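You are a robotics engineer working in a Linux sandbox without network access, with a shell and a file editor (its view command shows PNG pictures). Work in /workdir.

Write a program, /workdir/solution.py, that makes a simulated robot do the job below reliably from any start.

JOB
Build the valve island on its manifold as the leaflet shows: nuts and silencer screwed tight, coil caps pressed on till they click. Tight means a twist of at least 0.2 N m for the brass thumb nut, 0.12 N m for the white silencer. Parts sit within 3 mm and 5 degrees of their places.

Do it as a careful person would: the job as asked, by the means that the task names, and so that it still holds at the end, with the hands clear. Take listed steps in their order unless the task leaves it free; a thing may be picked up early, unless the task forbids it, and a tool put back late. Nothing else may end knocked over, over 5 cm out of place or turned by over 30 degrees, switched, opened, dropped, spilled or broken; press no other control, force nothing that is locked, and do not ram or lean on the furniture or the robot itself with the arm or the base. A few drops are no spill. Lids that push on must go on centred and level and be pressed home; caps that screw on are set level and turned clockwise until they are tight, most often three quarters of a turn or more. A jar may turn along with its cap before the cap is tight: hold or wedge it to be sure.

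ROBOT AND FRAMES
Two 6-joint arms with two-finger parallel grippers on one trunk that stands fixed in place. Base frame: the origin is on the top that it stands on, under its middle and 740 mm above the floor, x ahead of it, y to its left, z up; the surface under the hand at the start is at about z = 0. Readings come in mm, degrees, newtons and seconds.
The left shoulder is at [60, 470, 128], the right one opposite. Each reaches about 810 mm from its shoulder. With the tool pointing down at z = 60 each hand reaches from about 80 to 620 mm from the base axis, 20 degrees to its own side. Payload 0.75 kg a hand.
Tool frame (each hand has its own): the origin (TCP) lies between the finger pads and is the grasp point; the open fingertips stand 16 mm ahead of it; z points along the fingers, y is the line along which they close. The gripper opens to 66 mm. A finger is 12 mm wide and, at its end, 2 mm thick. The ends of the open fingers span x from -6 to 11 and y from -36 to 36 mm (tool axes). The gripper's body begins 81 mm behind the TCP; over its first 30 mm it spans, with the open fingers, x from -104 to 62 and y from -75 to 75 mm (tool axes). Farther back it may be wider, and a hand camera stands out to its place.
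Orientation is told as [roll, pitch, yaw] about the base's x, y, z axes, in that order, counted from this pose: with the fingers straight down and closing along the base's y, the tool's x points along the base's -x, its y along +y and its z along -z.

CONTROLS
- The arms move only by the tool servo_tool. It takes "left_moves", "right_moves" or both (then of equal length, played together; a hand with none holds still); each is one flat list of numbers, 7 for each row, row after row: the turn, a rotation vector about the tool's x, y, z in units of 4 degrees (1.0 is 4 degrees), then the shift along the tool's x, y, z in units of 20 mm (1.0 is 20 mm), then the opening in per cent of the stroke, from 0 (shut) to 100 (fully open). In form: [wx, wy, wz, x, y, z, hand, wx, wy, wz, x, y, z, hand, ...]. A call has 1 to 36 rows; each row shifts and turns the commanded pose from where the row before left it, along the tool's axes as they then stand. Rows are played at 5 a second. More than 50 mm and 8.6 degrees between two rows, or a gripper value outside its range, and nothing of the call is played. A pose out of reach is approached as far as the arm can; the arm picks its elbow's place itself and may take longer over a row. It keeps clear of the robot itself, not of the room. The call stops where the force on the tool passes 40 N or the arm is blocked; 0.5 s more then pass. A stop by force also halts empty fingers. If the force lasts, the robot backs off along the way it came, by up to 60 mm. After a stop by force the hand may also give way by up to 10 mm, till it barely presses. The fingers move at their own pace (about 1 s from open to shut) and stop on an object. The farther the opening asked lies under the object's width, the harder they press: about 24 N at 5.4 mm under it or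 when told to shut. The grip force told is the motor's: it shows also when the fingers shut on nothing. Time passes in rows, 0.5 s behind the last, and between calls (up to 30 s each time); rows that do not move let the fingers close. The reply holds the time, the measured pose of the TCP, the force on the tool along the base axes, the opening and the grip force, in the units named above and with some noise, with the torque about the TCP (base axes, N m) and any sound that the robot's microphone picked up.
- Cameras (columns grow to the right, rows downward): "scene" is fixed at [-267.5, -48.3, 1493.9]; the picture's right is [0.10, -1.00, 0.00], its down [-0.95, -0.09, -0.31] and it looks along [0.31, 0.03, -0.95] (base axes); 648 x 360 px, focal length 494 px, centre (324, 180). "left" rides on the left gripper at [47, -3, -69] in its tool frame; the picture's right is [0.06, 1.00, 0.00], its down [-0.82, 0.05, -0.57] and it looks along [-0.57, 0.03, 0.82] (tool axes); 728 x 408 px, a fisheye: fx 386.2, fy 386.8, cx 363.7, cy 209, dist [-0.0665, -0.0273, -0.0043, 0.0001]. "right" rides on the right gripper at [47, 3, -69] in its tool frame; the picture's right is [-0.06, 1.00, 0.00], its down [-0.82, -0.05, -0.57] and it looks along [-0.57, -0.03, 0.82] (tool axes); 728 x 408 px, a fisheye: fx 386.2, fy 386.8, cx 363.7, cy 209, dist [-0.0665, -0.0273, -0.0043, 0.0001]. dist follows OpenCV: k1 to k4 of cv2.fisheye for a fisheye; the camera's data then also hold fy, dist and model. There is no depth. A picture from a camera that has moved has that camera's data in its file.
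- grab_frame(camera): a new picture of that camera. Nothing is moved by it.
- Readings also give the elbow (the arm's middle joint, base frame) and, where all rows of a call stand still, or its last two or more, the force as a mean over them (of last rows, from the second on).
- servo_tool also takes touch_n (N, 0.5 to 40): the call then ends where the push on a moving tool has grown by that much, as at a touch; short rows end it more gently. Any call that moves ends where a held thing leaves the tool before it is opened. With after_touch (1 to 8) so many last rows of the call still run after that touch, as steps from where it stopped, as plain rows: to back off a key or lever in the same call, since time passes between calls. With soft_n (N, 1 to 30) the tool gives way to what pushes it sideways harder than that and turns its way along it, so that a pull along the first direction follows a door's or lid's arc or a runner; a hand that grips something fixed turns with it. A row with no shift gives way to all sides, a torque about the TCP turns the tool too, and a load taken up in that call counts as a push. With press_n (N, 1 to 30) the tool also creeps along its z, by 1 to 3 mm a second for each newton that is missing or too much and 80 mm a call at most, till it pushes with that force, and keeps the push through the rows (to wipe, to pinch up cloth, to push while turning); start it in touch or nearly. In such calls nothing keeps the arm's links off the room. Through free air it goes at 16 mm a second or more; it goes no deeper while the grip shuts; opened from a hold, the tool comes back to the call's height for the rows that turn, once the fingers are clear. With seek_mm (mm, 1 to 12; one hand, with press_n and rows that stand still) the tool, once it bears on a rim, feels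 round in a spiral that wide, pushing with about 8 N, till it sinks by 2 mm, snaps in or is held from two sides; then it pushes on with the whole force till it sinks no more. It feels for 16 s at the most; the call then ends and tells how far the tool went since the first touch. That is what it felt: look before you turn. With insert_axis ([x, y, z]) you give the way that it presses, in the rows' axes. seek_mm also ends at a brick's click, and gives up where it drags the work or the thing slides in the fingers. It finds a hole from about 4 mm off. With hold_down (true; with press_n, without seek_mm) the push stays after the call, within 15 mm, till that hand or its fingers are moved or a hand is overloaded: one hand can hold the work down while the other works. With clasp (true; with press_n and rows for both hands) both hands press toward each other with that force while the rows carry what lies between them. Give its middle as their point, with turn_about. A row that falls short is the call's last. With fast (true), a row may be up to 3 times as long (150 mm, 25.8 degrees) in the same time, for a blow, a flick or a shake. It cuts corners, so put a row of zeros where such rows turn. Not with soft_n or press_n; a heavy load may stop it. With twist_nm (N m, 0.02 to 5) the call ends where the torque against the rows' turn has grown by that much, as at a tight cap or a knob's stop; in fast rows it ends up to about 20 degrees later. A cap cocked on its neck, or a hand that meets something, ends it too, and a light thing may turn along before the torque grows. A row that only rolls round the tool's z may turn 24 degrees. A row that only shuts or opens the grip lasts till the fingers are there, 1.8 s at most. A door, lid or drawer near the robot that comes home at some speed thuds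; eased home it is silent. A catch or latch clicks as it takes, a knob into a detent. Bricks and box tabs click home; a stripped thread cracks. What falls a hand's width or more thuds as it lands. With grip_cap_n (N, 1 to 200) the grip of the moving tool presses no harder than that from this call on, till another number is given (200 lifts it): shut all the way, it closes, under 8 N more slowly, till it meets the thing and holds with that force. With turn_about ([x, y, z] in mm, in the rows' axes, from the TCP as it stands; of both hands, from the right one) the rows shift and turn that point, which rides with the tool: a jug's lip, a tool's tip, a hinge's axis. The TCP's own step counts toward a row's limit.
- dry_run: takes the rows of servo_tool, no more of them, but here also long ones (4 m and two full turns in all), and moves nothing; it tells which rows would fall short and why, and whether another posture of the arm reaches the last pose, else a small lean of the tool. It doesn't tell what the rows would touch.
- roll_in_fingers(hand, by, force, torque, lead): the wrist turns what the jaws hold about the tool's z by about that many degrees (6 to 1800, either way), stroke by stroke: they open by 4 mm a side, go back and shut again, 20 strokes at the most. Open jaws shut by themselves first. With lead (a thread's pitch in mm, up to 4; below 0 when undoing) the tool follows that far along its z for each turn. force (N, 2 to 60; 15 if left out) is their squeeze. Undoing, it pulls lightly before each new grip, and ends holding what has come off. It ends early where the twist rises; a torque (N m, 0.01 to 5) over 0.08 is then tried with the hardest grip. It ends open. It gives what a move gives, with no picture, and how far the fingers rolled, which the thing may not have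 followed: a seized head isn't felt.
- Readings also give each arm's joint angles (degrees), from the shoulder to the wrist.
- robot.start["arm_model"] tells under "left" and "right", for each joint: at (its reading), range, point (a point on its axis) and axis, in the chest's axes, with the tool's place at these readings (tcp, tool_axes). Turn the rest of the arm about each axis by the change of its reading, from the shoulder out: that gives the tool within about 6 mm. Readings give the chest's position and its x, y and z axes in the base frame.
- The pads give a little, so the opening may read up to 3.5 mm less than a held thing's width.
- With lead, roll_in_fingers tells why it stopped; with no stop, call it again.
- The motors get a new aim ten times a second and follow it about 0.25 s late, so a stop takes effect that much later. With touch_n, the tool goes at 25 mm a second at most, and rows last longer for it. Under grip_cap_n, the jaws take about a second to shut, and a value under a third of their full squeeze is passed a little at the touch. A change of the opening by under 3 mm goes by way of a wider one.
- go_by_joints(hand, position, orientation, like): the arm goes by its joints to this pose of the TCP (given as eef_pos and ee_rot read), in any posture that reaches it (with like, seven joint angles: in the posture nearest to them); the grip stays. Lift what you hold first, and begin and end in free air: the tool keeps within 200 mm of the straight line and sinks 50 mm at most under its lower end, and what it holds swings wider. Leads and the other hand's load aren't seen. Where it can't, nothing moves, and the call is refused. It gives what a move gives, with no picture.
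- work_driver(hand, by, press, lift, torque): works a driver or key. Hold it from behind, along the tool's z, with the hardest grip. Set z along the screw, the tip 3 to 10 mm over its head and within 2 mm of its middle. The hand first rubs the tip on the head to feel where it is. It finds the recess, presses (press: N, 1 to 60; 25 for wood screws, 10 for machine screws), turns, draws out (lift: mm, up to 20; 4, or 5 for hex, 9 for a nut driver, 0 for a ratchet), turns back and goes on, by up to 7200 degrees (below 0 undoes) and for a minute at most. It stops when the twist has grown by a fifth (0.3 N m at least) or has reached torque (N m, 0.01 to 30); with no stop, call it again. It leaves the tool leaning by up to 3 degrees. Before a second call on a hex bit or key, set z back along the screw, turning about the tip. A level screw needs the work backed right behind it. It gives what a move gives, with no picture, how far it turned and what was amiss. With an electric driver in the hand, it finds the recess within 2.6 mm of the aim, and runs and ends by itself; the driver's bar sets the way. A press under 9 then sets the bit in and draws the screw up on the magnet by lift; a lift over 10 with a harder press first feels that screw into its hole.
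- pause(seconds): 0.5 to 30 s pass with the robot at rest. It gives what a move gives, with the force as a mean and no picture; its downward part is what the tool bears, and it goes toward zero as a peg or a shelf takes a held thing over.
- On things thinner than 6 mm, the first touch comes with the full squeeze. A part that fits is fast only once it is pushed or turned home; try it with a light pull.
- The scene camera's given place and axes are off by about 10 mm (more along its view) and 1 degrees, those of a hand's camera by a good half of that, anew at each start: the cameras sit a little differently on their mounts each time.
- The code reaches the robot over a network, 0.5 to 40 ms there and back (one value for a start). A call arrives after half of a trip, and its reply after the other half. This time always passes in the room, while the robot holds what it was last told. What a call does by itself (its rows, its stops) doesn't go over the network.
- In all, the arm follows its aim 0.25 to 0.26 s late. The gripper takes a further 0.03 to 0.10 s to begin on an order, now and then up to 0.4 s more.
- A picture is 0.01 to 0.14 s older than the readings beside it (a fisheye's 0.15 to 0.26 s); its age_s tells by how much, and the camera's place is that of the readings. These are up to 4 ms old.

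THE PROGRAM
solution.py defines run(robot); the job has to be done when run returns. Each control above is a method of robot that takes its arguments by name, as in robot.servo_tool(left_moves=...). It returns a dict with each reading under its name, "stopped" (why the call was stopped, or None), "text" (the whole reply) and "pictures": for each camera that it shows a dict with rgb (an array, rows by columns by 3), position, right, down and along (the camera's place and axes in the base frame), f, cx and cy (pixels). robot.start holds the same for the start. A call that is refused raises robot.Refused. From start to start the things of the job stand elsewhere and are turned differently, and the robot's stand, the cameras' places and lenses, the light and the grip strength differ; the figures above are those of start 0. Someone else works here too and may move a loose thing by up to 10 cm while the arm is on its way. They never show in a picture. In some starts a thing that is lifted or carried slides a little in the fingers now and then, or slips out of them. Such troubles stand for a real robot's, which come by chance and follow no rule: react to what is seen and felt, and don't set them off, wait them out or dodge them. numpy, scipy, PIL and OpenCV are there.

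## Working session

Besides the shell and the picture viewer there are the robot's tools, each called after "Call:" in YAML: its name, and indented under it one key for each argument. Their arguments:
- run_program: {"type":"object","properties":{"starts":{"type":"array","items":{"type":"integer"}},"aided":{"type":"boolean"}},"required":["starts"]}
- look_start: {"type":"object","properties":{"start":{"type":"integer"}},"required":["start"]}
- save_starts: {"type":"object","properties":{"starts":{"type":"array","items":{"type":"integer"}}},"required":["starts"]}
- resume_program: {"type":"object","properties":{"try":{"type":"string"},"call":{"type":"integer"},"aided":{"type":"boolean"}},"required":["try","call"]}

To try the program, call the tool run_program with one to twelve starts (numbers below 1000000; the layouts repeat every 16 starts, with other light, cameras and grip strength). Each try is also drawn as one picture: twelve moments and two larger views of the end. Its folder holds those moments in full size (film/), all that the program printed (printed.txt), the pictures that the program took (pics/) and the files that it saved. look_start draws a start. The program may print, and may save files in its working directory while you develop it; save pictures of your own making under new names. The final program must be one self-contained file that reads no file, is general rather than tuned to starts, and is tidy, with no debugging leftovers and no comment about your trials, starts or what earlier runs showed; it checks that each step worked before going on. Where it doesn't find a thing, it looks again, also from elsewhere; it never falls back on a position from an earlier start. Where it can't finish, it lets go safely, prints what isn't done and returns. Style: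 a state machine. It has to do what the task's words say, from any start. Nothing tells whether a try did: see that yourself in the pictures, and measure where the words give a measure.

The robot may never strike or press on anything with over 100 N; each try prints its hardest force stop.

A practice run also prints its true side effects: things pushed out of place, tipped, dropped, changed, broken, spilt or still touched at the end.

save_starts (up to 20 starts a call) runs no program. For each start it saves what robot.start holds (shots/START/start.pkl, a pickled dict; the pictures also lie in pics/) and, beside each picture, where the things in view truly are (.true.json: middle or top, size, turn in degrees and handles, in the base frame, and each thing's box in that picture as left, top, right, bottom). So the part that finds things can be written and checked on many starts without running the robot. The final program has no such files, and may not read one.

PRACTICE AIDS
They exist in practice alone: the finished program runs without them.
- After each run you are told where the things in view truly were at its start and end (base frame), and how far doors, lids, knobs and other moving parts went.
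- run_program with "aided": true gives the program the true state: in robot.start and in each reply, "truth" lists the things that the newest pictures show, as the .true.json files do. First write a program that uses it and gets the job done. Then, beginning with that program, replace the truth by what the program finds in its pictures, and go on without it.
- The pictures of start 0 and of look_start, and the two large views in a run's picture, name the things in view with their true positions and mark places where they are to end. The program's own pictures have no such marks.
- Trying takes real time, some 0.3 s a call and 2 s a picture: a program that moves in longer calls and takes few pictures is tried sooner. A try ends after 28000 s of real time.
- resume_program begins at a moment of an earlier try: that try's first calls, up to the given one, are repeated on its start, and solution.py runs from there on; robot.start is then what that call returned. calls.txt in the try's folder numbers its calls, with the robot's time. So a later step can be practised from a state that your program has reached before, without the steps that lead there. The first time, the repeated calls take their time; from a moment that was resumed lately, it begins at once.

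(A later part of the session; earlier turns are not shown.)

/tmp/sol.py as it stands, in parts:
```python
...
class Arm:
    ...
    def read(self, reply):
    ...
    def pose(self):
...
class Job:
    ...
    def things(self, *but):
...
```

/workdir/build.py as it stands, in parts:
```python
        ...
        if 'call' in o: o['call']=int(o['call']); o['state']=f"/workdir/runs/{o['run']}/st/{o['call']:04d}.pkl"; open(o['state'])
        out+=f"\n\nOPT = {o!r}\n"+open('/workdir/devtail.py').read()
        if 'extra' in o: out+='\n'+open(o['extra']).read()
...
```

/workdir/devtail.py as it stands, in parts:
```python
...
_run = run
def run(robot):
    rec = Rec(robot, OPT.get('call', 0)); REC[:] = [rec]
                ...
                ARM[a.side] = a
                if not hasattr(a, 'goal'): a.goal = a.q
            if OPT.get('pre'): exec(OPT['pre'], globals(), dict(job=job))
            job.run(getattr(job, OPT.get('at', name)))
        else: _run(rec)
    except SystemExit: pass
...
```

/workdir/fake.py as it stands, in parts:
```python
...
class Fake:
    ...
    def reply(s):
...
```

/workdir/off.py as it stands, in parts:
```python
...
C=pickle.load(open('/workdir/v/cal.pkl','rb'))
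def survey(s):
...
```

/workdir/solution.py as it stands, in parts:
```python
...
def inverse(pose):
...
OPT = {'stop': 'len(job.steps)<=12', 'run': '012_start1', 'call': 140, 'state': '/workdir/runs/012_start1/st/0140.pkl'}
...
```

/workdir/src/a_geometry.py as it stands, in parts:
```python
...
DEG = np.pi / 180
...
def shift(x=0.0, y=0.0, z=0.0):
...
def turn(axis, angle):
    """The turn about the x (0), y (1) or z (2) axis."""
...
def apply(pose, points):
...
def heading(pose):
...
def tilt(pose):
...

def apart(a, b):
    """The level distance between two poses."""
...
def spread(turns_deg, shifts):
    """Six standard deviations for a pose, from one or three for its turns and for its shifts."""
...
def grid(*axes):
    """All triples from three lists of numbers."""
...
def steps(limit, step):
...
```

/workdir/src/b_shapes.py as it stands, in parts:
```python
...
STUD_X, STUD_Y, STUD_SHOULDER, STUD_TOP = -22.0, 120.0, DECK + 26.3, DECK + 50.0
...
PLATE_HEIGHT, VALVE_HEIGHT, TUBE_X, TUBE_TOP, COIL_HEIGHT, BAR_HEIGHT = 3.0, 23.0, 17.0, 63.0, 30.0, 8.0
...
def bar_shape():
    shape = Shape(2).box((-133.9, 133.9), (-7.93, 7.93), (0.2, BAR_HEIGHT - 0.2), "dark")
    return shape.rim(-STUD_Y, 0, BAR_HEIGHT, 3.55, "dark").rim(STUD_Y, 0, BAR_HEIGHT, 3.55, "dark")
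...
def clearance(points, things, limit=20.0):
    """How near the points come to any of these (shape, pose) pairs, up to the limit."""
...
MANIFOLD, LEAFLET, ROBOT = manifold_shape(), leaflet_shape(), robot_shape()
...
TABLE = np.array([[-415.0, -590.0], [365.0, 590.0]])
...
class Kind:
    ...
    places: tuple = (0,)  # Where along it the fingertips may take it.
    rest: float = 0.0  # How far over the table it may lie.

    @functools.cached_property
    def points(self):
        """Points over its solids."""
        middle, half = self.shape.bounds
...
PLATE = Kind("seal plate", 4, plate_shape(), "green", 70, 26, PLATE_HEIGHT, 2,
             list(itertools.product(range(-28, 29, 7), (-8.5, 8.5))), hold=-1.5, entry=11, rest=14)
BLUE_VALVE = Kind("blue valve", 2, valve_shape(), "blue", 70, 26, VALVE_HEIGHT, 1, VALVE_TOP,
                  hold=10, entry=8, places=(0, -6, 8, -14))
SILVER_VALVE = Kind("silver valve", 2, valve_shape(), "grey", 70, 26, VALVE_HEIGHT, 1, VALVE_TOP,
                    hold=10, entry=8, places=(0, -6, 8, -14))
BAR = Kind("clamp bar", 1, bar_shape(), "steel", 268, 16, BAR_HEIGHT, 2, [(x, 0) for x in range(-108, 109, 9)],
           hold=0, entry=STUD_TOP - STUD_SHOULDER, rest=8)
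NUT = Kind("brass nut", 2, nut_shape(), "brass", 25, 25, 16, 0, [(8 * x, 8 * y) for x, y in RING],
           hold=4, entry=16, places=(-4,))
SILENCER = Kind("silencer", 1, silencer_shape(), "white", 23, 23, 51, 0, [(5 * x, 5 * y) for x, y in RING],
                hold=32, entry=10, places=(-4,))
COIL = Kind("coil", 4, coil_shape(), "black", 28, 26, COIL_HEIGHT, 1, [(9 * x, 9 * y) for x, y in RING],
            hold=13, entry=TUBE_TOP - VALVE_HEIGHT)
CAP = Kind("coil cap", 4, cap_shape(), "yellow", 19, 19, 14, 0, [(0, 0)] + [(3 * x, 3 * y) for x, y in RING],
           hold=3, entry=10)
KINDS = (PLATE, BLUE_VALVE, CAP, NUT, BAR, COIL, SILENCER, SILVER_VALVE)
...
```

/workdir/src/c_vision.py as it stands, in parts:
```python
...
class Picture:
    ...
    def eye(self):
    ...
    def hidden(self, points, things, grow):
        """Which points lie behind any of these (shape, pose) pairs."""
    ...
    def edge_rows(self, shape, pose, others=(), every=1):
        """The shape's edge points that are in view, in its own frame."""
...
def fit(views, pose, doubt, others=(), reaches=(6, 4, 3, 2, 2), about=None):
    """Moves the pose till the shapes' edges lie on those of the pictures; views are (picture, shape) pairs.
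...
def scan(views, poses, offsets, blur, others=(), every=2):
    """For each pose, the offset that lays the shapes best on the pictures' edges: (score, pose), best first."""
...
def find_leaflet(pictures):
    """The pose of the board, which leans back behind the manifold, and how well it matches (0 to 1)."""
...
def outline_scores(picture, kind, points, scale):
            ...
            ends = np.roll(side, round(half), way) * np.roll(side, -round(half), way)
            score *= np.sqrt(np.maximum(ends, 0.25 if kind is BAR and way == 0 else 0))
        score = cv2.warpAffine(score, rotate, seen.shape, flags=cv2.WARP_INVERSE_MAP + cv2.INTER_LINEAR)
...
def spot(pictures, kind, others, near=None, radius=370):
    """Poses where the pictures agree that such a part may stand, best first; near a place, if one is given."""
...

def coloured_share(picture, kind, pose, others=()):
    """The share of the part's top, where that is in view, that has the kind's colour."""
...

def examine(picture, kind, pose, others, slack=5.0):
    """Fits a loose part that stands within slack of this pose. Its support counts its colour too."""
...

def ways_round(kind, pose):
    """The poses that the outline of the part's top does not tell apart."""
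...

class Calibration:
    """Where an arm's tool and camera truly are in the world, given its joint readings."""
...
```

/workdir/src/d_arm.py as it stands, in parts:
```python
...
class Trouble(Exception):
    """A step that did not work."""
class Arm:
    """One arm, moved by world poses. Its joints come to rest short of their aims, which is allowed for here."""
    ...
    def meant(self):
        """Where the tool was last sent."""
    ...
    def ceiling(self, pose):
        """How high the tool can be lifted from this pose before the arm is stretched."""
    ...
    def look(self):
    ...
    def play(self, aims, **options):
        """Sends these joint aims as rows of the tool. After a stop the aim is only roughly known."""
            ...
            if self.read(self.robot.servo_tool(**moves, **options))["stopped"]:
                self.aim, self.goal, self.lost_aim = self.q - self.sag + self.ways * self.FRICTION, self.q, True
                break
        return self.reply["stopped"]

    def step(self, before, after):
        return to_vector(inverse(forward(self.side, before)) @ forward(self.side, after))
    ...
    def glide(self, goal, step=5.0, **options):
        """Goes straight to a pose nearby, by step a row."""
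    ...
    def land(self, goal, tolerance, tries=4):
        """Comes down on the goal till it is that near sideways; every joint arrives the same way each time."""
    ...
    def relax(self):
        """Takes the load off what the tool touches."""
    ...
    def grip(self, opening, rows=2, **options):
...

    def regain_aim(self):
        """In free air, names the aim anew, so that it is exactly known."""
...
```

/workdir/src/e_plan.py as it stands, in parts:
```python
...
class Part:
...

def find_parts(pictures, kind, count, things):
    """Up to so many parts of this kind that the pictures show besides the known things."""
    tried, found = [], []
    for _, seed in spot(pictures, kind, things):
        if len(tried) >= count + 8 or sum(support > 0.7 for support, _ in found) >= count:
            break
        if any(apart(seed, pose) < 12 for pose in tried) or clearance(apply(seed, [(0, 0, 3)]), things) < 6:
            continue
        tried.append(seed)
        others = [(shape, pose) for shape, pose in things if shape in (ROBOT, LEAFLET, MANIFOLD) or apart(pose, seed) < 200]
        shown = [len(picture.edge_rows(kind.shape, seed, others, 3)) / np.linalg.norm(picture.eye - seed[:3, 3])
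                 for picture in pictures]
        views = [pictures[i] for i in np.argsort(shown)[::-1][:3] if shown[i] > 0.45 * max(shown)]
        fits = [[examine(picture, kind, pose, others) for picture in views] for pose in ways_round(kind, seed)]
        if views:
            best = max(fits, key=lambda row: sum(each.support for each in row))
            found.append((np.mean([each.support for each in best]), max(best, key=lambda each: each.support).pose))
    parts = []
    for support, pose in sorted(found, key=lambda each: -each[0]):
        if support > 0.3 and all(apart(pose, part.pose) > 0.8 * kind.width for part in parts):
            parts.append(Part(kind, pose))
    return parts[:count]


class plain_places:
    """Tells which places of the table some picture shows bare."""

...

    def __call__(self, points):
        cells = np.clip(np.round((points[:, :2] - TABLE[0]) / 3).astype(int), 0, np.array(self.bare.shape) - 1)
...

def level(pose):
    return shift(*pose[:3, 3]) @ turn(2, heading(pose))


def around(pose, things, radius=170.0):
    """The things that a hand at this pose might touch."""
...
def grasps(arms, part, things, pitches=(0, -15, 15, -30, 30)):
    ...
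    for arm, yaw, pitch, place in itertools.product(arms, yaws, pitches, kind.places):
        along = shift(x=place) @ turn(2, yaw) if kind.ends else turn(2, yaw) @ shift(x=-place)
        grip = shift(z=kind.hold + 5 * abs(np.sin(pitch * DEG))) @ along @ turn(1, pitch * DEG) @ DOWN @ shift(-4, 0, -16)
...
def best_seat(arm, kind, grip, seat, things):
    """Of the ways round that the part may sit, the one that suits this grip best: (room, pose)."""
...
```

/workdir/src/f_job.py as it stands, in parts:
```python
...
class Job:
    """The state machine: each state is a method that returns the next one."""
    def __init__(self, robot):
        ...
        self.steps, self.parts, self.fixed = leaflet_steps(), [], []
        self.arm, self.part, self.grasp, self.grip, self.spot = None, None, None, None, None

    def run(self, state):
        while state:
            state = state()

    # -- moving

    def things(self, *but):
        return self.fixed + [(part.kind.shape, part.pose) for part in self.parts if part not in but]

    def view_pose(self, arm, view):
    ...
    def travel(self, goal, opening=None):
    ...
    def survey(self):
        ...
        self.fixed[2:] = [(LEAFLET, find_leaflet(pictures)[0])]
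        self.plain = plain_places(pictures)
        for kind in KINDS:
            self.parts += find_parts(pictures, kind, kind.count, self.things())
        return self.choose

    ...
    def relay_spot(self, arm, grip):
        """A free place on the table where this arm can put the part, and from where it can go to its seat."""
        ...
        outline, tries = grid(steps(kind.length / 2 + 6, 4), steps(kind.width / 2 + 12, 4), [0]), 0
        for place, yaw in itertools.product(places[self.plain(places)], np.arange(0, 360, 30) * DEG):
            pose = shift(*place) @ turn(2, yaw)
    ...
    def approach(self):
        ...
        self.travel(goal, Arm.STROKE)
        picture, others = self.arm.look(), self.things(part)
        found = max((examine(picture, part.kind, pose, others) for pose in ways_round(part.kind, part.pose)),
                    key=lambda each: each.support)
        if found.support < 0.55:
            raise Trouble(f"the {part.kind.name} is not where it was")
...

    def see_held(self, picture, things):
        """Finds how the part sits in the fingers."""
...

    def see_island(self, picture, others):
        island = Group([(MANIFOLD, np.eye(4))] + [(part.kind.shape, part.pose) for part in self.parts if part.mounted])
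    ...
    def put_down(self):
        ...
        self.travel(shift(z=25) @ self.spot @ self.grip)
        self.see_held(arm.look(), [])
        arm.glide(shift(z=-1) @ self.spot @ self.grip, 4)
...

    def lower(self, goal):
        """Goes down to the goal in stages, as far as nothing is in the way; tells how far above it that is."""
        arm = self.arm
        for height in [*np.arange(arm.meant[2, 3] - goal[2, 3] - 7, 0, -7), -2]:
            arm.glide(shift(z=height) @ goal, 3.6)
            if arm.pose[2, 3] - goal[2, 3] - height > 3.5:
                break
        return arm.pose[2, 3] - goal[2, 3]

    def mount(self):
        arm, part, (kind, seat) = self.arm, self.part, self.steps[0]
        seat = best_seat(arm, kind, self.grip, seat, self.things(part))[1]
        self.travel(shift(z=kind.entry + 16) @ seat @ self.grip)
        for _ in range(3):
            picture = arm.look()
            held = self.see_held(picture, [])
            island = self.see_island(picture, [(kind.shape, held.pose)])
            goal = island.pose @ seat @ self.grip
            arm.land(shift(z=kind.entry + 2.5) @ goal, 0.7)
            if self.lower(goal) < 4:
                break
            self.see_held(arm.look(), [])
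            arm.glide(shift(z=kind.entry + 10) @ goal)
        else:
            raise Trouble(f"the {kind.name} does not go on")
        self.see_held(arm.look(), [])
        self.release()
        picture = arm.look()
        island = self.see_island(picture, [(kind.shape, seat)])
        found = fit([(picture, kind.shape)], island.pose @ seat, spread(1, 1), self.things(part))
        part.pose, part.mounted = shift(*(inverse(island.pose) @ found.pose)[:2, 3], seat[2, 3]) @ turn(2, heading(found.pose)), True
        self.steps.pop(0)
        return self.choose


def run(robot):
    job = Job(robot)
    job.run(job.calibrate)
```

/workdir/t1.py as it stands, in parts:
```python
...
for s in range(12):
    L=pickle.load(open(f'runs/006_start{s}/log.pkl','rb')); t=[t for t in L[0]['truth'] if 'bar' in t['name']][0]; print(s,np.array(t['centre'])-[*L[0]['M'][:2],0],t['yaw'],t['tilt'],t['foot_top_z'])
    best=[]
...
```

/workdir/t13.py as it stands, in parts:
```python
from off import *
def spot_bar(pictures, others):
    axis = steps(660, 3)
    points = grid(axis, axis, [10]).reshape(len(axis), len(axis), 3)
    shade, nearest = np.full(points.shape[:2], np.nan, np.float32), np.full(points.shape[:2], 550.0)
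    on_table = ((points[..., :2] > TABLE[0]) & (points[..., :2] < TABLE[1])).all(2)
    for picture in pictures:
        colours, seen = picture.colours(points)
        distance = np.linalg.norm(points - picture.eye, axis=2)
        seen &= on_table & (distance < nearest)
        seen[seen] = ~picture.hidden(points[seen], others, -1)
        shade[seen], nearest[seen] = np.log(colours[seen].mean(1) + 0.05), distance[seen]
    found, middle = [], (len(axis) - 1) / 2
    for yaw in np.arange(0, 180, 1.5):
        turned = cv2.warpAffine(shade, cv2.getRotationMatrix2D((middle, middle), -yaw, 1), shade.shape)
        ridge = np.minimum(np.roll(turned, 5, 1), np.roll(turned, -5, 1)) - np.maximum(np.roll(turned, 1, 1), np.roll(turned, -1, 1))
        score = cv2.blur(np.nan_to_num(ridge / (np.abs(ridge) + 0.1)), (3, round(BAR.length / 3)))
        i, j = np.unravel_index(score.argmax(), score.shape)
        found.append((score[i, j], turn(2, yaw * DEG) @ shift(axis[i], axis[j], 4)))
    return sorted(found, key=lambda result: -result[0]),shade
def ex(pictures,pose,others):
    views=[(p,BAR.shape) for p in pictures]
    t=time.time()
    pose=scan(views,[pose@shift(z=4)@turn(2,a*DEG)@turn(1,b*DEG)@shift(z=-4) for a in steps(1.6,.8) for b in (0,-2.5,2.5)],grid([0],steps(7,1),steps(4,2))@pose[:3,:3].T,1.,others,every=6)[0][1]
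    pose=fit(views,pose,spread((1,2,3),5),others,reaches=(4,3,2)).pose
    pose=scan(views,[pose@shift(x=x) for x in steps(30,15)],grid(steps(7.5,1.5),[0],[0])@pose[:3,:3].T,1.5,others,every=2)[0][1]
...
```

View /workdir/v/a.png

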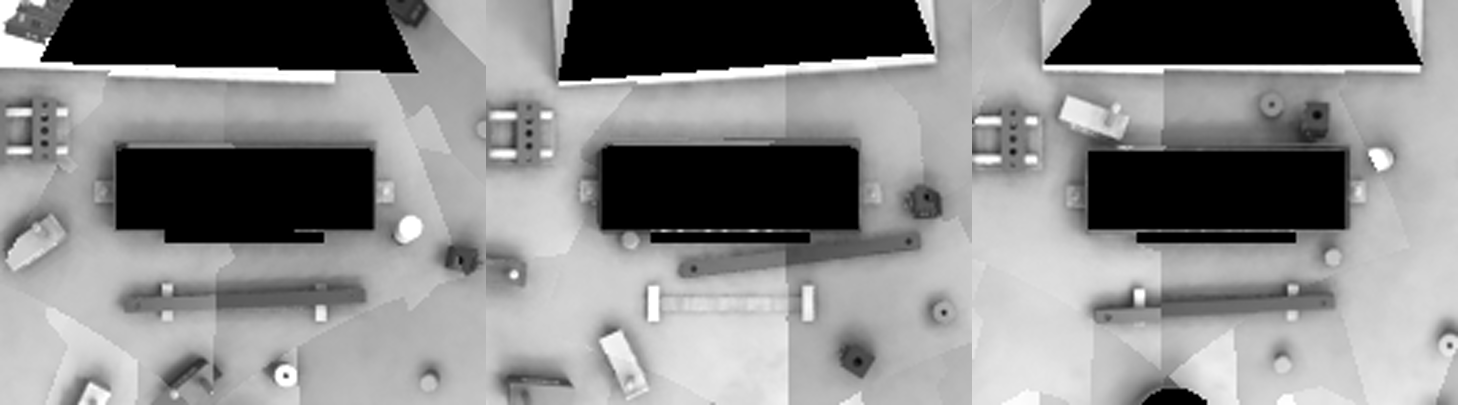

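```bash
cd /workdir; sed -i 's/others, -1)/others, 3)/; s/grid(axis, axis, \[10\])/grid(axis, axis, [8])/' t13.py; sed -i 's/shape = Shape(2).box((-133.9/shape = Shape(5).box((-133.9/' src/b_shapes.py; (python3 t13.py 0 1 2 3 4 5 > v/o1.txt & python3 t13.py 6 7 8 9 10 11 > v/o2.txt; wait); cat v/o1.txt v/o2.txt | sed 's/np.float64//g' | tr -s ' ' | cut -c1-110
```

```text
0 truth [-130. 45. 10.] -112.0 3 2.4
 0.42 [-127.11 45.58] 69 4 -> [-129.72 44.98 10.18] 68.3 3.1 [0.72 0.52 0.55] 0.6 746
 0.2 [-142.97 499.94] 172 4 -> [-140.28 499.17 3.95] 173.1 28.1 [0.33 0.34 0.36] 0.4 324
 0.19 [279.77 221.95] 3 4 -> [282.12 224.68 12.03] 3.9 28.0 [0.36 0.5 0.4 ] 0.5 489
1 truth [-157. 38. 4.] -91.0 0 2.3
 0.62 [-155. 40.07] 88 4 -> [-157.69 38.38 4.2 ] 88.5 24.8 [0.67 0.65 0.72] 0.6 747
 0.35 [-157.71 -53.79] 86 4 -> [-156.21 -19. 13.05] 88.2 2.1 [0.48 0.43 0.47] 0.6 646
 0.23 [282.5 244.69] 178 3 -> [282.17 246.76 12.02] 178.4 24.8 [0.29 0.37 0.42] 0.4 322
2 truth [-138. 19. 12.] -88.0 0 2.1
 0.47 [-132.5 17.54] 92 4 -> [-136.82 18.22 5.45] 91.9 4.0 [0.57 0.53 0.41] 0.6 547
 0.31 [-132.82 -29.53] 88 4 -> [-136.61 4.27 13.95] 92.0 1.1 [0.6 0.49 0.43] 0.6 483
 0.16 [273. 264.] 0 3 -> [282.94 262.25 -1.38] 0.9 26.1 [0.33 0.39 0.37] 0.5 426
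3 truth [-103. -20. 10.] -102.0 2 2.3
 0.39 [-102.63 -21.12] 78 4 -> [-103.2 -19.6 9.97] 78.1 4.5 [0.73 0.63 0.51] 0.6 751
 0.2 [-113.74 -85.26] 81 4 -> [-108.78 -49.4 13.17] 78.0 3.0 [0.52 0.43 0.39] 0.5 634
 0.14 [278.43 247.61] 4 2 -> [246.39 244.8 8.49] 6.4 25.1 [0.29 0.4 0.32] 0.3 379
4 truth [-90. -23. 8.] -96.0 33 2.1
 0.58 [-89.97 -23.73] 84 4 -> [-89.85 -22.84 8.09] 83.6 28.2 [0.74 0.56 0.82] 0.7 868
 0.45 [-92.85 -70.93] 86 4 -> [-91.15 -36.56 9.9 ] 83.5 29.6 [0.61 0.52 0.62] 0.6 824
 0.32 [-101.51 -159.91] 87 4 -> [-101.34 -132.23 3.88] 84.1 3.4 [0.41 0.33 0.38] 0.6 874
5 truth [-116. -3. 12.] -95.0 0 2.2
 0.59 [-114.35 -0.03] 86 4 -> [-116.37 -2.5 11.89] 85.4 0.3 [0.71 0.54 0.55] 0.7 787
 0.34 [-117.49 -42.02] 82 4 -> [-113.19 -2.83 12.02] 83.8 0.1 [0.45 0.44 0.34] 0.6 743
 0.21 [-157.77 -49.15] 2 4 -> [-133.38 -42.78 11.51] 3.5 2.5 [0.14 0.13 0.12] 0.5 604
6 truth [-134. 18. 12.] -90.0 0 2.3
 0.49 [-129. 24.] 90 4 -> [-133.67 18.97 12.29] 89.9 1.6 [0.7 0.62 0.6 ] 0.6 704
 0.31 [-131.01 92.27] 93 4 -> [-128.21 72.56 5.38] 93.2 29.1 [0.24 0.29 0.22] 0.6 762
 0.21 [-131.73 -67.87] 86 4 -> [-130.33 -38.16 10.54] 86.3 26.9 [0.35 0.4 0.29] 0.6 760
7 truth [-123. -1. 12.] -88.0 0 2.5
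 0.45 [-116.88 -6.06] 92 4 -> [-108.68 2.05 2.74] 91.3 25.6 [0.46 0.47 0.49] 0.6 739
 0.3 [270. 324.] 0 2 -> [265.82 323.52 10.34] 0.2 28.2 [0.25 0.3 0.27] 0.3 442
 0.19 [112.89 33.14] 87 4 -> [123.48 58.58 6.43] 86.7 26.8 [0.25 0.37 0.29] 0.7 776
8 truth [-113. 17. 12.] -89.0 0 2.1
 0.5 [-108.75 27.16] 92 4 -> [-109.49 27.65 2.2 ] 93.7 1.1 [0.35 0.34 0.29] 0.7 762
 0.18 [291. 183.] 0 4 -> [303.59 176.83 1.03] -0.5 28.3 [0.37 0.41 0.38] 0.6 463
 0.15 [-110.52 -45.28] 87 4 -> [-108.3 -5.46 9.67] 89.2 27.9 [0.25 0.29 0.22] 0.7 728
9 truth [-71. -79. 4.] -83.0 0 2.3
 0.23 [-70.05 -79.76] 96 4 -> [-71.39 -78.94 4.81] 97.1 0.2 [0.74 0.6 0.48] 0.6 836
 0.17 [-113.63 -323.46] 14 4 -> [ -86.14 -320.36 13.79] 11.7 3.0 [0.18 0.17 0.18] 0.5 810
 0.15 [-138. -72.] 0 4 -> [-124.55 -72.66 13.68] 0.5 27.7 [0.12 0.13 0.11] 0.6 555
10 truth [-129. 2. 12.] -88.0 0 2.1
 0.43 [-124.74 17.27] 94 4 -> [-128.24 16.95 15.63] 93.5 27.9 [0.34 0.35 0.41] 0.6 677
 0.28 [342.8 255.11] 88 4 -> [349.18 229.28 13.35] 88.5 28.5 [0.43 0.34 0.48] 0.5 423
 0.19 [264.8 202. ] 2 4 -> [263.41 200.2 5.67] -0.9 28.0 [0.27 0.32 0.29] 0.5 513
11 truth [-89. -74. 6.] -72.0 2 1.9
 0.47 [-86.88 -72.39] 108 4 -> [-88.85 -74.35 6.24] 107.6 2.5 [0.66 0.54 0.41] 0.6 874
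 0.22 [-117.73 33.68] 105 4 -> [-111.79 -0.37 2.61] 107.5 2.6 [0.48 0.34 0.33] 0.6 778
 0.16 [ 312.39 -218.25] 178 2 -> [ 278.58 -217.17 5.19] 177.0 25.5 [0.26 0.39 0.32] 0.3 349
```

```bash
cd /workdir; python3 - <<'E'
p='src/c_vision.py'; s=open(p).read()
a=s.index('def examine'); b=s.index('def ways_round')
s=s[:a]+'''def examine(pictures, kind, pose, others, slack=6.0):
    """Fits a loose part that stands within slack of this pose. Its support counts its colour too."""
    views = [(picture, kind.shape) for picture in pictures]
    if kind is BAR:
        poses = [pose @ turn(2, yaw * DEG) @ turn(1, pitch * DEG) for yaw in steps(3, 1) for pitch in steps(2.5, 2.5)]
        offsets = grid(steps(3 * slack, 3), steps(slack + 4, 1.25), steps(4, 4))
        starts = [start @ shift(z=4) @ turn(0, roll * DEG) @ shift(z=-4) for roll in (0, -28, 28)
                  for _, start in scan(views, poses, offsets @ level(pose)[:3, :3].T, 1.2, others, every=3)[:2]]
    else:
        swing = min((slack + 4) / kind.length, 0.4) if kind.ends else 0
        poses = [pose @ turn(2, yaw) for yaw in steps(swing, 0.08)]
        starts = [scan(views, poses, grid(steps(slack, 1.2), steps(slack, 1.2), [0]), 1.5, others, every=3)[0][1]]
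    doubt = spread((3, 2, 3) if kind is BAR else (0.4, 0.4, 5), (5, 5, 6 if kind.rest else 2))
    found = max((fit(views, start, doubt, others, reaches=(5, 3, 2, 2)) for start in starts),
                key=lambda each: each.support - 0.12 * tilt(each.pose))
    found.support *= min(1.0, max(coloured_share(picture, kind, found.pose, others) for picture in pictures) / 0.7)
    return found


'''+s[b:]
s=s.replace('''            score *= np.sqrt(np.maximum(ends, 0.25 if kind is BAR and way == 0 else 0))''','''            score *= np.sqrt(np.maximum(ends, 0))''')
a=s.index('def coloured_share')
s=s[:a]+'''def spot_bar(pictures, others):
    """Poses where a dark ridge of the bar's size crosses the table, best first."""
    axis = steps(660, 3)
    points = grid(axis, axis, [BAR_HEIGHT]).reshape(len(axis), len(axis), 3)
    on_table = ((points[..., :2] > TABLE[0]) & (points[..., :2] < TABLE[1])).all(2)
    shade, nearest = np.full(on_table.shape, np.nan, np.float32), np.full(on_table.shape, 550.0)
    for picture in pictures:
        colours, seen = picture.colours(points)
        distance = np.linalg.norm(points - picture.eye, axis=2)
        seen &= on_table & (distance < nearest)
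        seen[seen] = ~picture.hidden(points[seen], others, 3)
        shade[seen], nearest[seen] = np.log(colours[seen].mean(1) + 0.05), distance[seen]
    found, middle = [], (len(axis) - 1) / 2
    for yaw in np.arange(0, 180, 1.5):
        turned = cv2.warpAffine(shade, cv2.getRotationMatrix2D((middle, middle), -yaw, 1), shade.shape)
        beside, inside = ([np.roll(turned, way * cells, 1) for way in (-1, 1)] for cells in (5, 1))
        ridge = np.minimum(*beside) - np.maximum(*inside)
        score = cv2.blur(np.nan_to_num(ridge / (np.abs(ridge) + 0.1)), (3, round(BAR.length / 3)))
        i, j = np.unravel_index(score.argmax(), score.shape)
        found.append((score[i, j], turn(2, yaw * DEG) @ shift(axis[i], axis[j], BAR.rest)))
    return sorted(found, key=lambda result: -result[0])


'''+s[a:]
open(p,'w').write(s)
p='src/e_plan.py'; s=open(p).read()
s=s.replace('''def level(pose):
    return shift(*pose[:3, 3]) @ turn(2, heading(pose))


''','')
a=s.index('def find_parts'); b=s.index('class plain_places')
s=s[:a]+'''def find_parts(pictures, kind, count, things):
    """Up to so many parts of this kind that the pictures show besides the known things."""
    tried, found = [], []
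    for _, seed in spot_bar(pictures, things)[:6] if kind is BAR else spot(pictures, kind, things):
        if len(tried) >= count + 8 or sum(each.support > 0.65 for each in found) >= count:
            break
        if any(apart(seed, pose) < 12 for pose in tried) or clearance(apply(seed, [(0, 0, 3)]), things) < 6:
            continue
        tried.append(seed)
        shown = [len(picture.edge_rows(kind.shape, seed, things, 3)) / np.linalg.norm(picture.eye - seed[:3, 3])
                 for picture in pictures]
        views = [pictures[i] for i in np.argsort(shown)[::-1][:3] if shown[i] > 0.4 * max(shown)]
        if views:
            found.append(max((examine(views, kind, pose, things) for pose in ways_round(kind, seed)),
                             key=lambda each: each.support))
    parts = []
    for each in sorted(found, key=lambda each: -each.support):
        if each.support > 0.3 and all(apart(each.pose, part.pose) > 0.8 * kind.width for part in parts):
            parts.append(Part(kind, each.pose))
            parts[-1].support = each.support
    return parts[:count + 1]


'''+s[b:]
open(p,'w').write(s)
p='src/a_geometry.py'; s=open(p).read()
s=s.replace('''def apart(a, b):''','''def level(pose):
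    return shift(*pose[:3, 3]) @ turn(2, heading(pose))


def apart(a, b):''')
open(p,'w').write(s)
p='src/b_shapes.py'; s=open(p).read()
s=s.replace("entry=STUD_TOP - STUD_SHOULDER, rest=8)","entry=STUD_TOP - STUD_SHOULDER, rest=4)")
open(p,'w').write(s)
E
cat > t4.py <<'E'
from off import *
NAME={'green':PLATE,'blue ':BLUE_VALVE,'silve':SILVER_VALVE,'black':COIL,'clamp':BAR,'yello':CAP}
for s in map(int,sys.argv[1:]):
    P,M,T=survey(s); t0=time.time()
    lp,sc=find_leaflet(P); things=[(MANIFOLD,np.eye(4)),(LEAFLET,lp),(ROBOT,C[s,'left'].base)]; out=[]
    for kind in KINDS:
        R=find_parts(P,kind,kind.count,things); res=[]
        for k,p in enumerate(R):
            tr=[t for t in T if NAME[t['name'][:5]] is kind and np.hypot(*(np.array(t['centre'][:2])-M[:2]-p.pose[:2,3]))<20]
            x=f"{'|' if k==kind.count else ''}{p.support:.2f}"
            if tr:
                dy=(np.degrees(heading(p.pose))-tr[0]['yaw']-90*(kind is not BAR))%(360/kind.ends) if kind.ends else 0; dy=min(dy,360/max(kind.ends,1)-dy)
                e=np.hypot(*(np.array(tr[0]['centre'][:2])-M[:2]-p.pose[:2,3])); dz=p.pose[2,3]-tr[0]['foot_top_z'][0]
                x+=(f' YAW{dy:.0f}' if dy>4 else '')+(f' POS{e:.0f}' if e>4 else '')+(f' Z{dz:.0f}' if abs(dz)>4 else '')+(f' T{tilt(p.pose)/DEG:.0f}' if tilt(p.pose)>.1 else '')
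            elif kind not in (NUT,SILENCER) : x+='?'
            res.append(x)
        things+=[(kind.shape,p.pose) for p in R[:kind.count]]
        out.append(kind.name[:5]+' '+' '.join(res)+(' MISS' if len(R)<kind.count else ''))
    print(s,'; '.join(out).replace('0.','.'),'leaf',round(sc,2),round(time.time()-t0),flush=True)
E
(python3 t4.py 0 1 2 3 4 5 > v/o1.txt & python3 t4.py 6 7 8 9 10 11 > v/o2.txt; wait); cat v/o1.txt v/o2.txt
```

```text
0 seal  .92 .91 .81 .76; blue  .69 .67; coil  .79 .74 .69 .64?; brass .87 .85 |.36; clamp .78 Z6; coil .72 POS6 .70 POS7 .64 POS6 .60 POS4 |.53?; silen .66; silve .72 .52 YAW177 |.49? leaf 0.85 34
1 seal  .91 .90 .90 .87; blue  .83 .81; coil  .75 .70 .69? .60; brass .74 .74 |.35; clamp .76; coil .74 POS5 .65 POS6 .64 POS5 .63 |.38?; silen .66; silve .86 .68 POS4 leaf 0.77 36
2 seal  .90 .88 .87 .85; blue  .79 .71; coil  .77? .75 .74 .67; brass .84 .82; clamp .73; coil .85 POS6 .84 POS6 .81 POS5 .62 POS5 |.44?; silen .70; silve .77 .71 |.42? leaf 0.74 34
3 seal  .84 .83 .82 .71; blue  .73 .69; coil  .76 .71 .69? .68; brass .88 .84; clamp .74 Z7; coil .77 POS5 .74 YAW180 POS4 .69 POS6 .65 POS5; silen .66; silve .92 .73 leaf 0.85 31
4 seal  .96 .94 .93 .92; blue  .87 .81; coil  .76 .74 .73? .73; brass .88 .75; clamp .78 Z5 T30; coil .78 POS5 .73 POS7 .72 POS5 .57 POS9 |.49?; silen .82; silve .78 .76 |.46? leaf 0.73 40
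5 seal  .93 .84 .84 .80; blue  .84 .79; coil  .83? .78 .77 .75; brass .86 .78; clamp .68; coil .81 POS5 .79 POS6 .51 YAW91 POS4 .50? |.43?; silen .72; silve .77 .66 leaf 0.56 40
6 seal  .93 Z5 .90 .89 .81; blue  .82 Z4 .74; coil  .84? .79 .70 .60 |.33?; brass .94 .87 |.35; clamp .62 POS19 |.46?; coil .77 POS6 .65 YAW180 POS7 .48 POS9 .46? |.46?; silen .71; silve .76 .73 |.51? leaf 0.86 41
7 seal  .78 POS5 .77 POS5 .74 POS8 .71 POS8; blue  .65 POS6 .50 YAW8; coil  .80 .80 .76 .74?; brass .89 .85; clamp .58 POS5; coil .81 POS5 .56 YAW176 POS6 .43? .42 YAW147 POS12 |.40?; silen .72; silve .76 POS5 .75 leaf 0.55 41
8 seal  .93 .91 Z5 .91 .89; blue  .84 .80; coil  .81 .80 .73? .71; brass .82 .78 |.33; clamp .66; coil .80 .77 POS5 .74 POS5 .52 YAW86 POS6 |.46?; silen .66; silve .85 .81 leaf 0.78 39
9 seal  .93 .86 .85 .82; blue  .64 .61; coil  .78 .72? .68 .68; brass .86 .75; clamp .74; coil .79 POS5 .74 POS6 .66 POS6 .57 POS5 Z5 |.41?; silen .62 |.47; silve .77 .69 leaf 0.8 41
10 seal  .80 POS13 Z6 .62 POS13 Z8 .59 POS13 .58 POS13; blue  .51 YAW6 POS12 .48 YAW8 POS8; coil  .83 .77 .72 .56?; brass .77 .75; clamp .52 POS17 |.45?; coil .90 YAW180 POS6 .82 POS6 .74 POS5 .67 POS6; silen .73; silve .58 POS13 .48 YAW16 POS9 |.41? leaf 0.76 45
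11 seal  .91 .84 .83 .82; blue  .77 .76; coil  .75 .75 .68? .68; brass .85 .74; clamp .70; coil .74 POS7 .69 POS5 .68 POS5 .65 POS5 |.49?; silen .75; silve .72 .61 |.48? leaf 0.87 44
```

```bash
cd /workdir; python3 - <<'E'
p='src/e_plan.py'; s=open(p).read()
s=s.replace('''            found.append(max((examine(views, kind, pose, things) for pose in ways_round(kind, seed)),
                             key=lambda each: each.support))''','''            found.append(identify(views, kind, seed, things))''')
s=s.replace('''            parts[-1].support = each.support
    return parts[:count + 1]''','''    return parts[:count]''')
s=s.replace('''class plain_places:
    """Tells which places of the table some picture shows bare."""''','''class BareTable:
    """The places of the table that some picture shows bare."""''').replace("def __call__(self, points):","def at(self, points):")
open(p,'w').write(s)

p='src/c_vision.py'; s=open(p).read()
a=s.index('def ways_round'); b=s.index('class Calibration')
s=s[:a]+'''def identify(pictures, kind, pose, others):
    """Examines the part each way round that the outline of its top allows, and takes the likeliest."""
    count = 4 if kind is COIL else 2 if kind.ends == 1 else 1
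    fits = [examine(pictures, kind, pose @ turn(2, 2 * np.pi * k / count), others) for k in range(count)]
    return max(fits, key=lambda each: (each.support - 0.4) * each.points)


'''+s[b:]
open(p,'w').write(s)

p='src/d_arm.py'; s=open(p).read()
s=s.replace('''                self.aim, self.goal, self.lost_aim = self.q - self.sag + self.ways * self.FRICTION, self.q, True
                break''','''                self.lose_aim()
                break''')
s=s.replace('''    def step(self, before, after):''','''    def lose_aim(self):
        self.aim, self.goal, self.ways, self.lost_aim = self.q, self.q, np.zeros(6), True

    def step(self, before, after):''')
s=s.replace('''    def regain_aim(self):''','''    def press(self, force, rows, **options):
        """Pushes along the fingers with this force for so many rows, and returns the reply's text."""
        self.play([self.aim] * rows, press_n=force, **options)
        self.lose_aim()
        return self.reply["text"]

    def roll(self, **options):
        self.read(self.robot.roll_in_fingers(hand=self.side, **options))
        self.lose_aim()
        self.opening = self.width
        return self.reply["text"]

    def regain_aim(self):''')
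open(p,'w').write(s)

p='src/f_job.py'; s=open(p).read()
s=s.replace('''    def run(self, state):
        while state:
            state = state()
''','''    def run(self, state):
        while state:
            try:
                state = state()
            except Trouble as trouble:
                print(trouble)
                self.troubles += 1
                state = self.recover if self.troubles <= 4 and self.parts else None
''')
s=s.replace('''        self.arm, self.part, self.grasp, self.grip, self.spot = None, None, None, None, None
''','''        self.arm, self.part, self.grasp, self.grip, self.spot = None, None, None, None, None
        self.troubles = 0
''')
s=s.replace('''        self.plain = plain_places(pictures)
        for kind in KINDS:
            self.parts += find_parts(pictures, kind, kind.count, self.things())
''','''        self.bare = BareTable(pictures)
        self.parts = [part for part in self.parts if part.mounted]
        for kind in KINDS:
            count = kind.count - sum(part.kind is kind for part in self.parts)
            self.parts += find_parts(pictures, kind, count, self.things()) if count else []
''').replace("self.plain(","self.bare.at(")
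s=s.replace('''        picture, others = self.arm.look(), self.things(part)
        found = max((examine(picture, part.kind, pose, others) for pose in ways_round(part.kind, part.pose)),
                    key=lambda each: each.support)
''','''        found = identify([self.arm.look()], part.kind, part.pose, self.things(part))
''')
a=s.index('    def see_held'); b=s.index('    def see_island')
s=s[:a]+'''    def see_held(self, picture):
        """Finds how the part sits in the fingers, where it may have slid or tipped."""
        kind, tool = self.part.kind, picture.pose @ inverse(self.arm.calibration.mount)
        views, pose, pads = [(picture, kind.shape)], tool @ inverse(self.grip), tool @ shift(4, 0, 12)
        tipped = [pads @ turn(1, angle * DEG) @ inverse(pads) @ pose for angle in steps(10, 5)]
        starts = scan(views, tipped, grid(steps(7, 0.7), [0], steps(7, 0.7)) @ tool[:3, :3].T, 2.5, every=3)
        fits = [fit(views, start, spread(0.6, 1.5), reaches=(6, 4, 3, 2, 2)) for start in (pose, starts[0][1], starts[1][1])]
        found = max(fits, key=lambda each: each.support + 0.06 * (each is fits[0]))
        self.grip = inverse(found.pose) @ tool
        return found

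'''+s[b:]
s=s.replace("self.see_held(arm.look(), [])","self.see_held(arm.look())")
a=s.index('    def lower('); b=s.index('def run(robot)')
s=s[:a]+'''    def lower(self, goal):
        """Goes down to the goal in stages, as far as nothing is in the way."""
        arm = self.arm
        for height in [*np.arange(arm.meant[2, 3] - goal[2, 3] - 7, 0, -8), -2]:
            arm.glide(shift(z=height) @ goal, 3.6)
            if arm.pose[2, 3] - goal[2, 3] - height > 3.5:
                break

    def aim_at(self, seat):
        """Looks at the held part and the island; returns the tool's pose that puts the part on its seat."""
        picture = self.arm.look()
        held = self.see_held(picture)
        return self.see_island(picture, [(self.part.kind.shape, held.pose)]).pose @ seat @ self.grip

    def mount(self):
        arm, part, (kind, seat) = self.arm, self.part, self.steps[0]
        self.seat = seat = best_seat(arm, kind, self.grip, seat, self.things(part))[1]
        self.travel(shift(z=kind.entry + 16) @ seat @ self.grip)
        for _ in range(3):
            goal = self.aim_at(seat)
            arm.land(shift(z=kind.entry + 2.5) @ goal, 0.7)
            self.lower(goal)
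            if arm.pose[2, 3] - self.aim_at(seat)[2, 3] < kind.short + 2.5:
                break
            arm.press(12, 4, seek_mm=4)
            if arm.pose[2, 3] - self.aim_at(seat)[2, 3] < kind.short + 2.5 or kind.short:
                break
            arm.glide(shift(z=kind.entry + 12) @ goal)
            arm.regain_aim()
        else:
            raise Trouble(f"the {kind.name} does not go on")
        if kind.twist:
            return self.screw
        if kind is CAP:
            return self.press
        self.release()
        return self.check

    def screw(self):
        arm, kind = self.arm, self.part.kind
        arm.relax()
        for _ in range(4):
            before = arm.pose[2, 3]
            text = arm.roll(by=1080, force=15, torque=1.5 * kind.twist, lead=kind.lead)
            if "tight" in text or "twist" in text or "torque " in text:
                break
        self.grip = None
        arm.grip(kind.width + 8)
        arm.glide(shift(z=kind.top - kind.hold + 12) @ arm.meant, 6)
        return self.check

    def press(self):
        for force in (15, 25):
            if "click" in self.arm.press(force, 10):
                break
        self.see_held(self.arm.look())
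        self.release()
        return self.check

    def check(self):
        part, kind, seat = self.part, self.part.kind, self.seat
        picture, others = self.arm.look(), self.things(part)
        island = self.see_island(picture, [(kind.shape, seat)])
        views = [(picture, kind.shape)]
        start = scan(views, [island.pose @ seat], grid(steps(3, 0.75), steps(3, 0.75), steps(6, 0.75)), 2, others)[0][1]
        found = max((fit(views, pose, spread(1, 1), others) for pose in (island.pose @ seat, start)), key=lambda each: each.support)
        part.pose = shift(*(inverse(island.pose) @ found.pose)[:2, 3], seat[2, 3]) @ turn(2, heading(found.pose))
        part.mounted = True
        self.steps.pop(0)
        return self.choose

    def recover(self):
        arm = self.arm
        if self.grip is not None and abs(arm.width - self.part.kind.width) < 5:
            arm.glide(shift(z=self.part.kind.entry + 15) @ arm.meant, 6)
            self.spot = self.relay_spot(arm, self.grip)
            return self.put_down
        self.grip = None
        arm.glide(shift(z=min(60, arm.ceiling(arm.meant) - arm.meant[2, 3])) @ arm.meant, 8)
        arm.grip(Arm.STROKE)
        arm.look()
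        return self.survey


'''+s[b:]
open(p,'w').write(s)

p='src/b_shapes.py'; s=open(p).read()
s=s.replace('''    rest: float = 0.0  # How far over the table it may lie.
''','''    rest: float = 0.0  # How far over the table it may lie.
    short: float = 0.0  # How far over its seat it stops before it is screwed or pressed.
    twist: float = 0.0  # The twist in N m that makes it tight.
    lead: float = 0.0  # Its thread's pitch.
''')
s=s.replace("hold=4, entry=16, places=(-4,))","hold=4, entry=16, places=(-4,), short=8, twist=0.2, lead=1.0)")
s=s.replace("hold=32, entry=10, places=(-4,))","hold=35, entry=10, places=(-4,), short=6, twist=0.12, lead=1.3)")
s=s.replace("hold=3, entry=10)","hold=3, entry=10, short=5)")
open(p,'w').write(s)

p='devtail.py'; s=open(p).read()
s=s.replace("        else: _run(rec)","""        else:
            job = Job(rec); K = int(_os.getcwd().split('start')[-1])
            if OPT.get('only'): job.steps = [job.steps[i] for i in eval(OPT['only']).get(K, range(20))]
            job.run(job.calibrate)""")
s=s.replace("                if not hasattr(a, 'goal'): a.goal = a.q\n","")
open(p,'w').write(s)
E
grep -n "places" src/e_plan.py | head; python3 build.py only="{1:[8,9,10,11],2:[11,8,9,10],5:[0,4,12,16,1,5,13,17],6:[3,7,15,19,2,6,14,18]}"; python3 -m pyflakes solution.py 2>/dev/null | head
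```

```text
35:    """The places of the table that some picture shows bare."""
122:    for arm, yaw, pitch, place in itertools.product(arms, yaws, pitches, kind.places):
1559 lines
```

```bash
cd /workdir; sed -i 's/else turn(2, yaw) @ shift(x=-place)/else turn(2, yaw) @ shift(x=place)/' src/e_plan.py; python3 build.py only="{1:[8,9,10,11],2:[11,8,9,10],5:[0,4,12,16,1,5,13,17],6:[3,7,15,19,2,6,14,18]}"
```

```text
1559 lines
```

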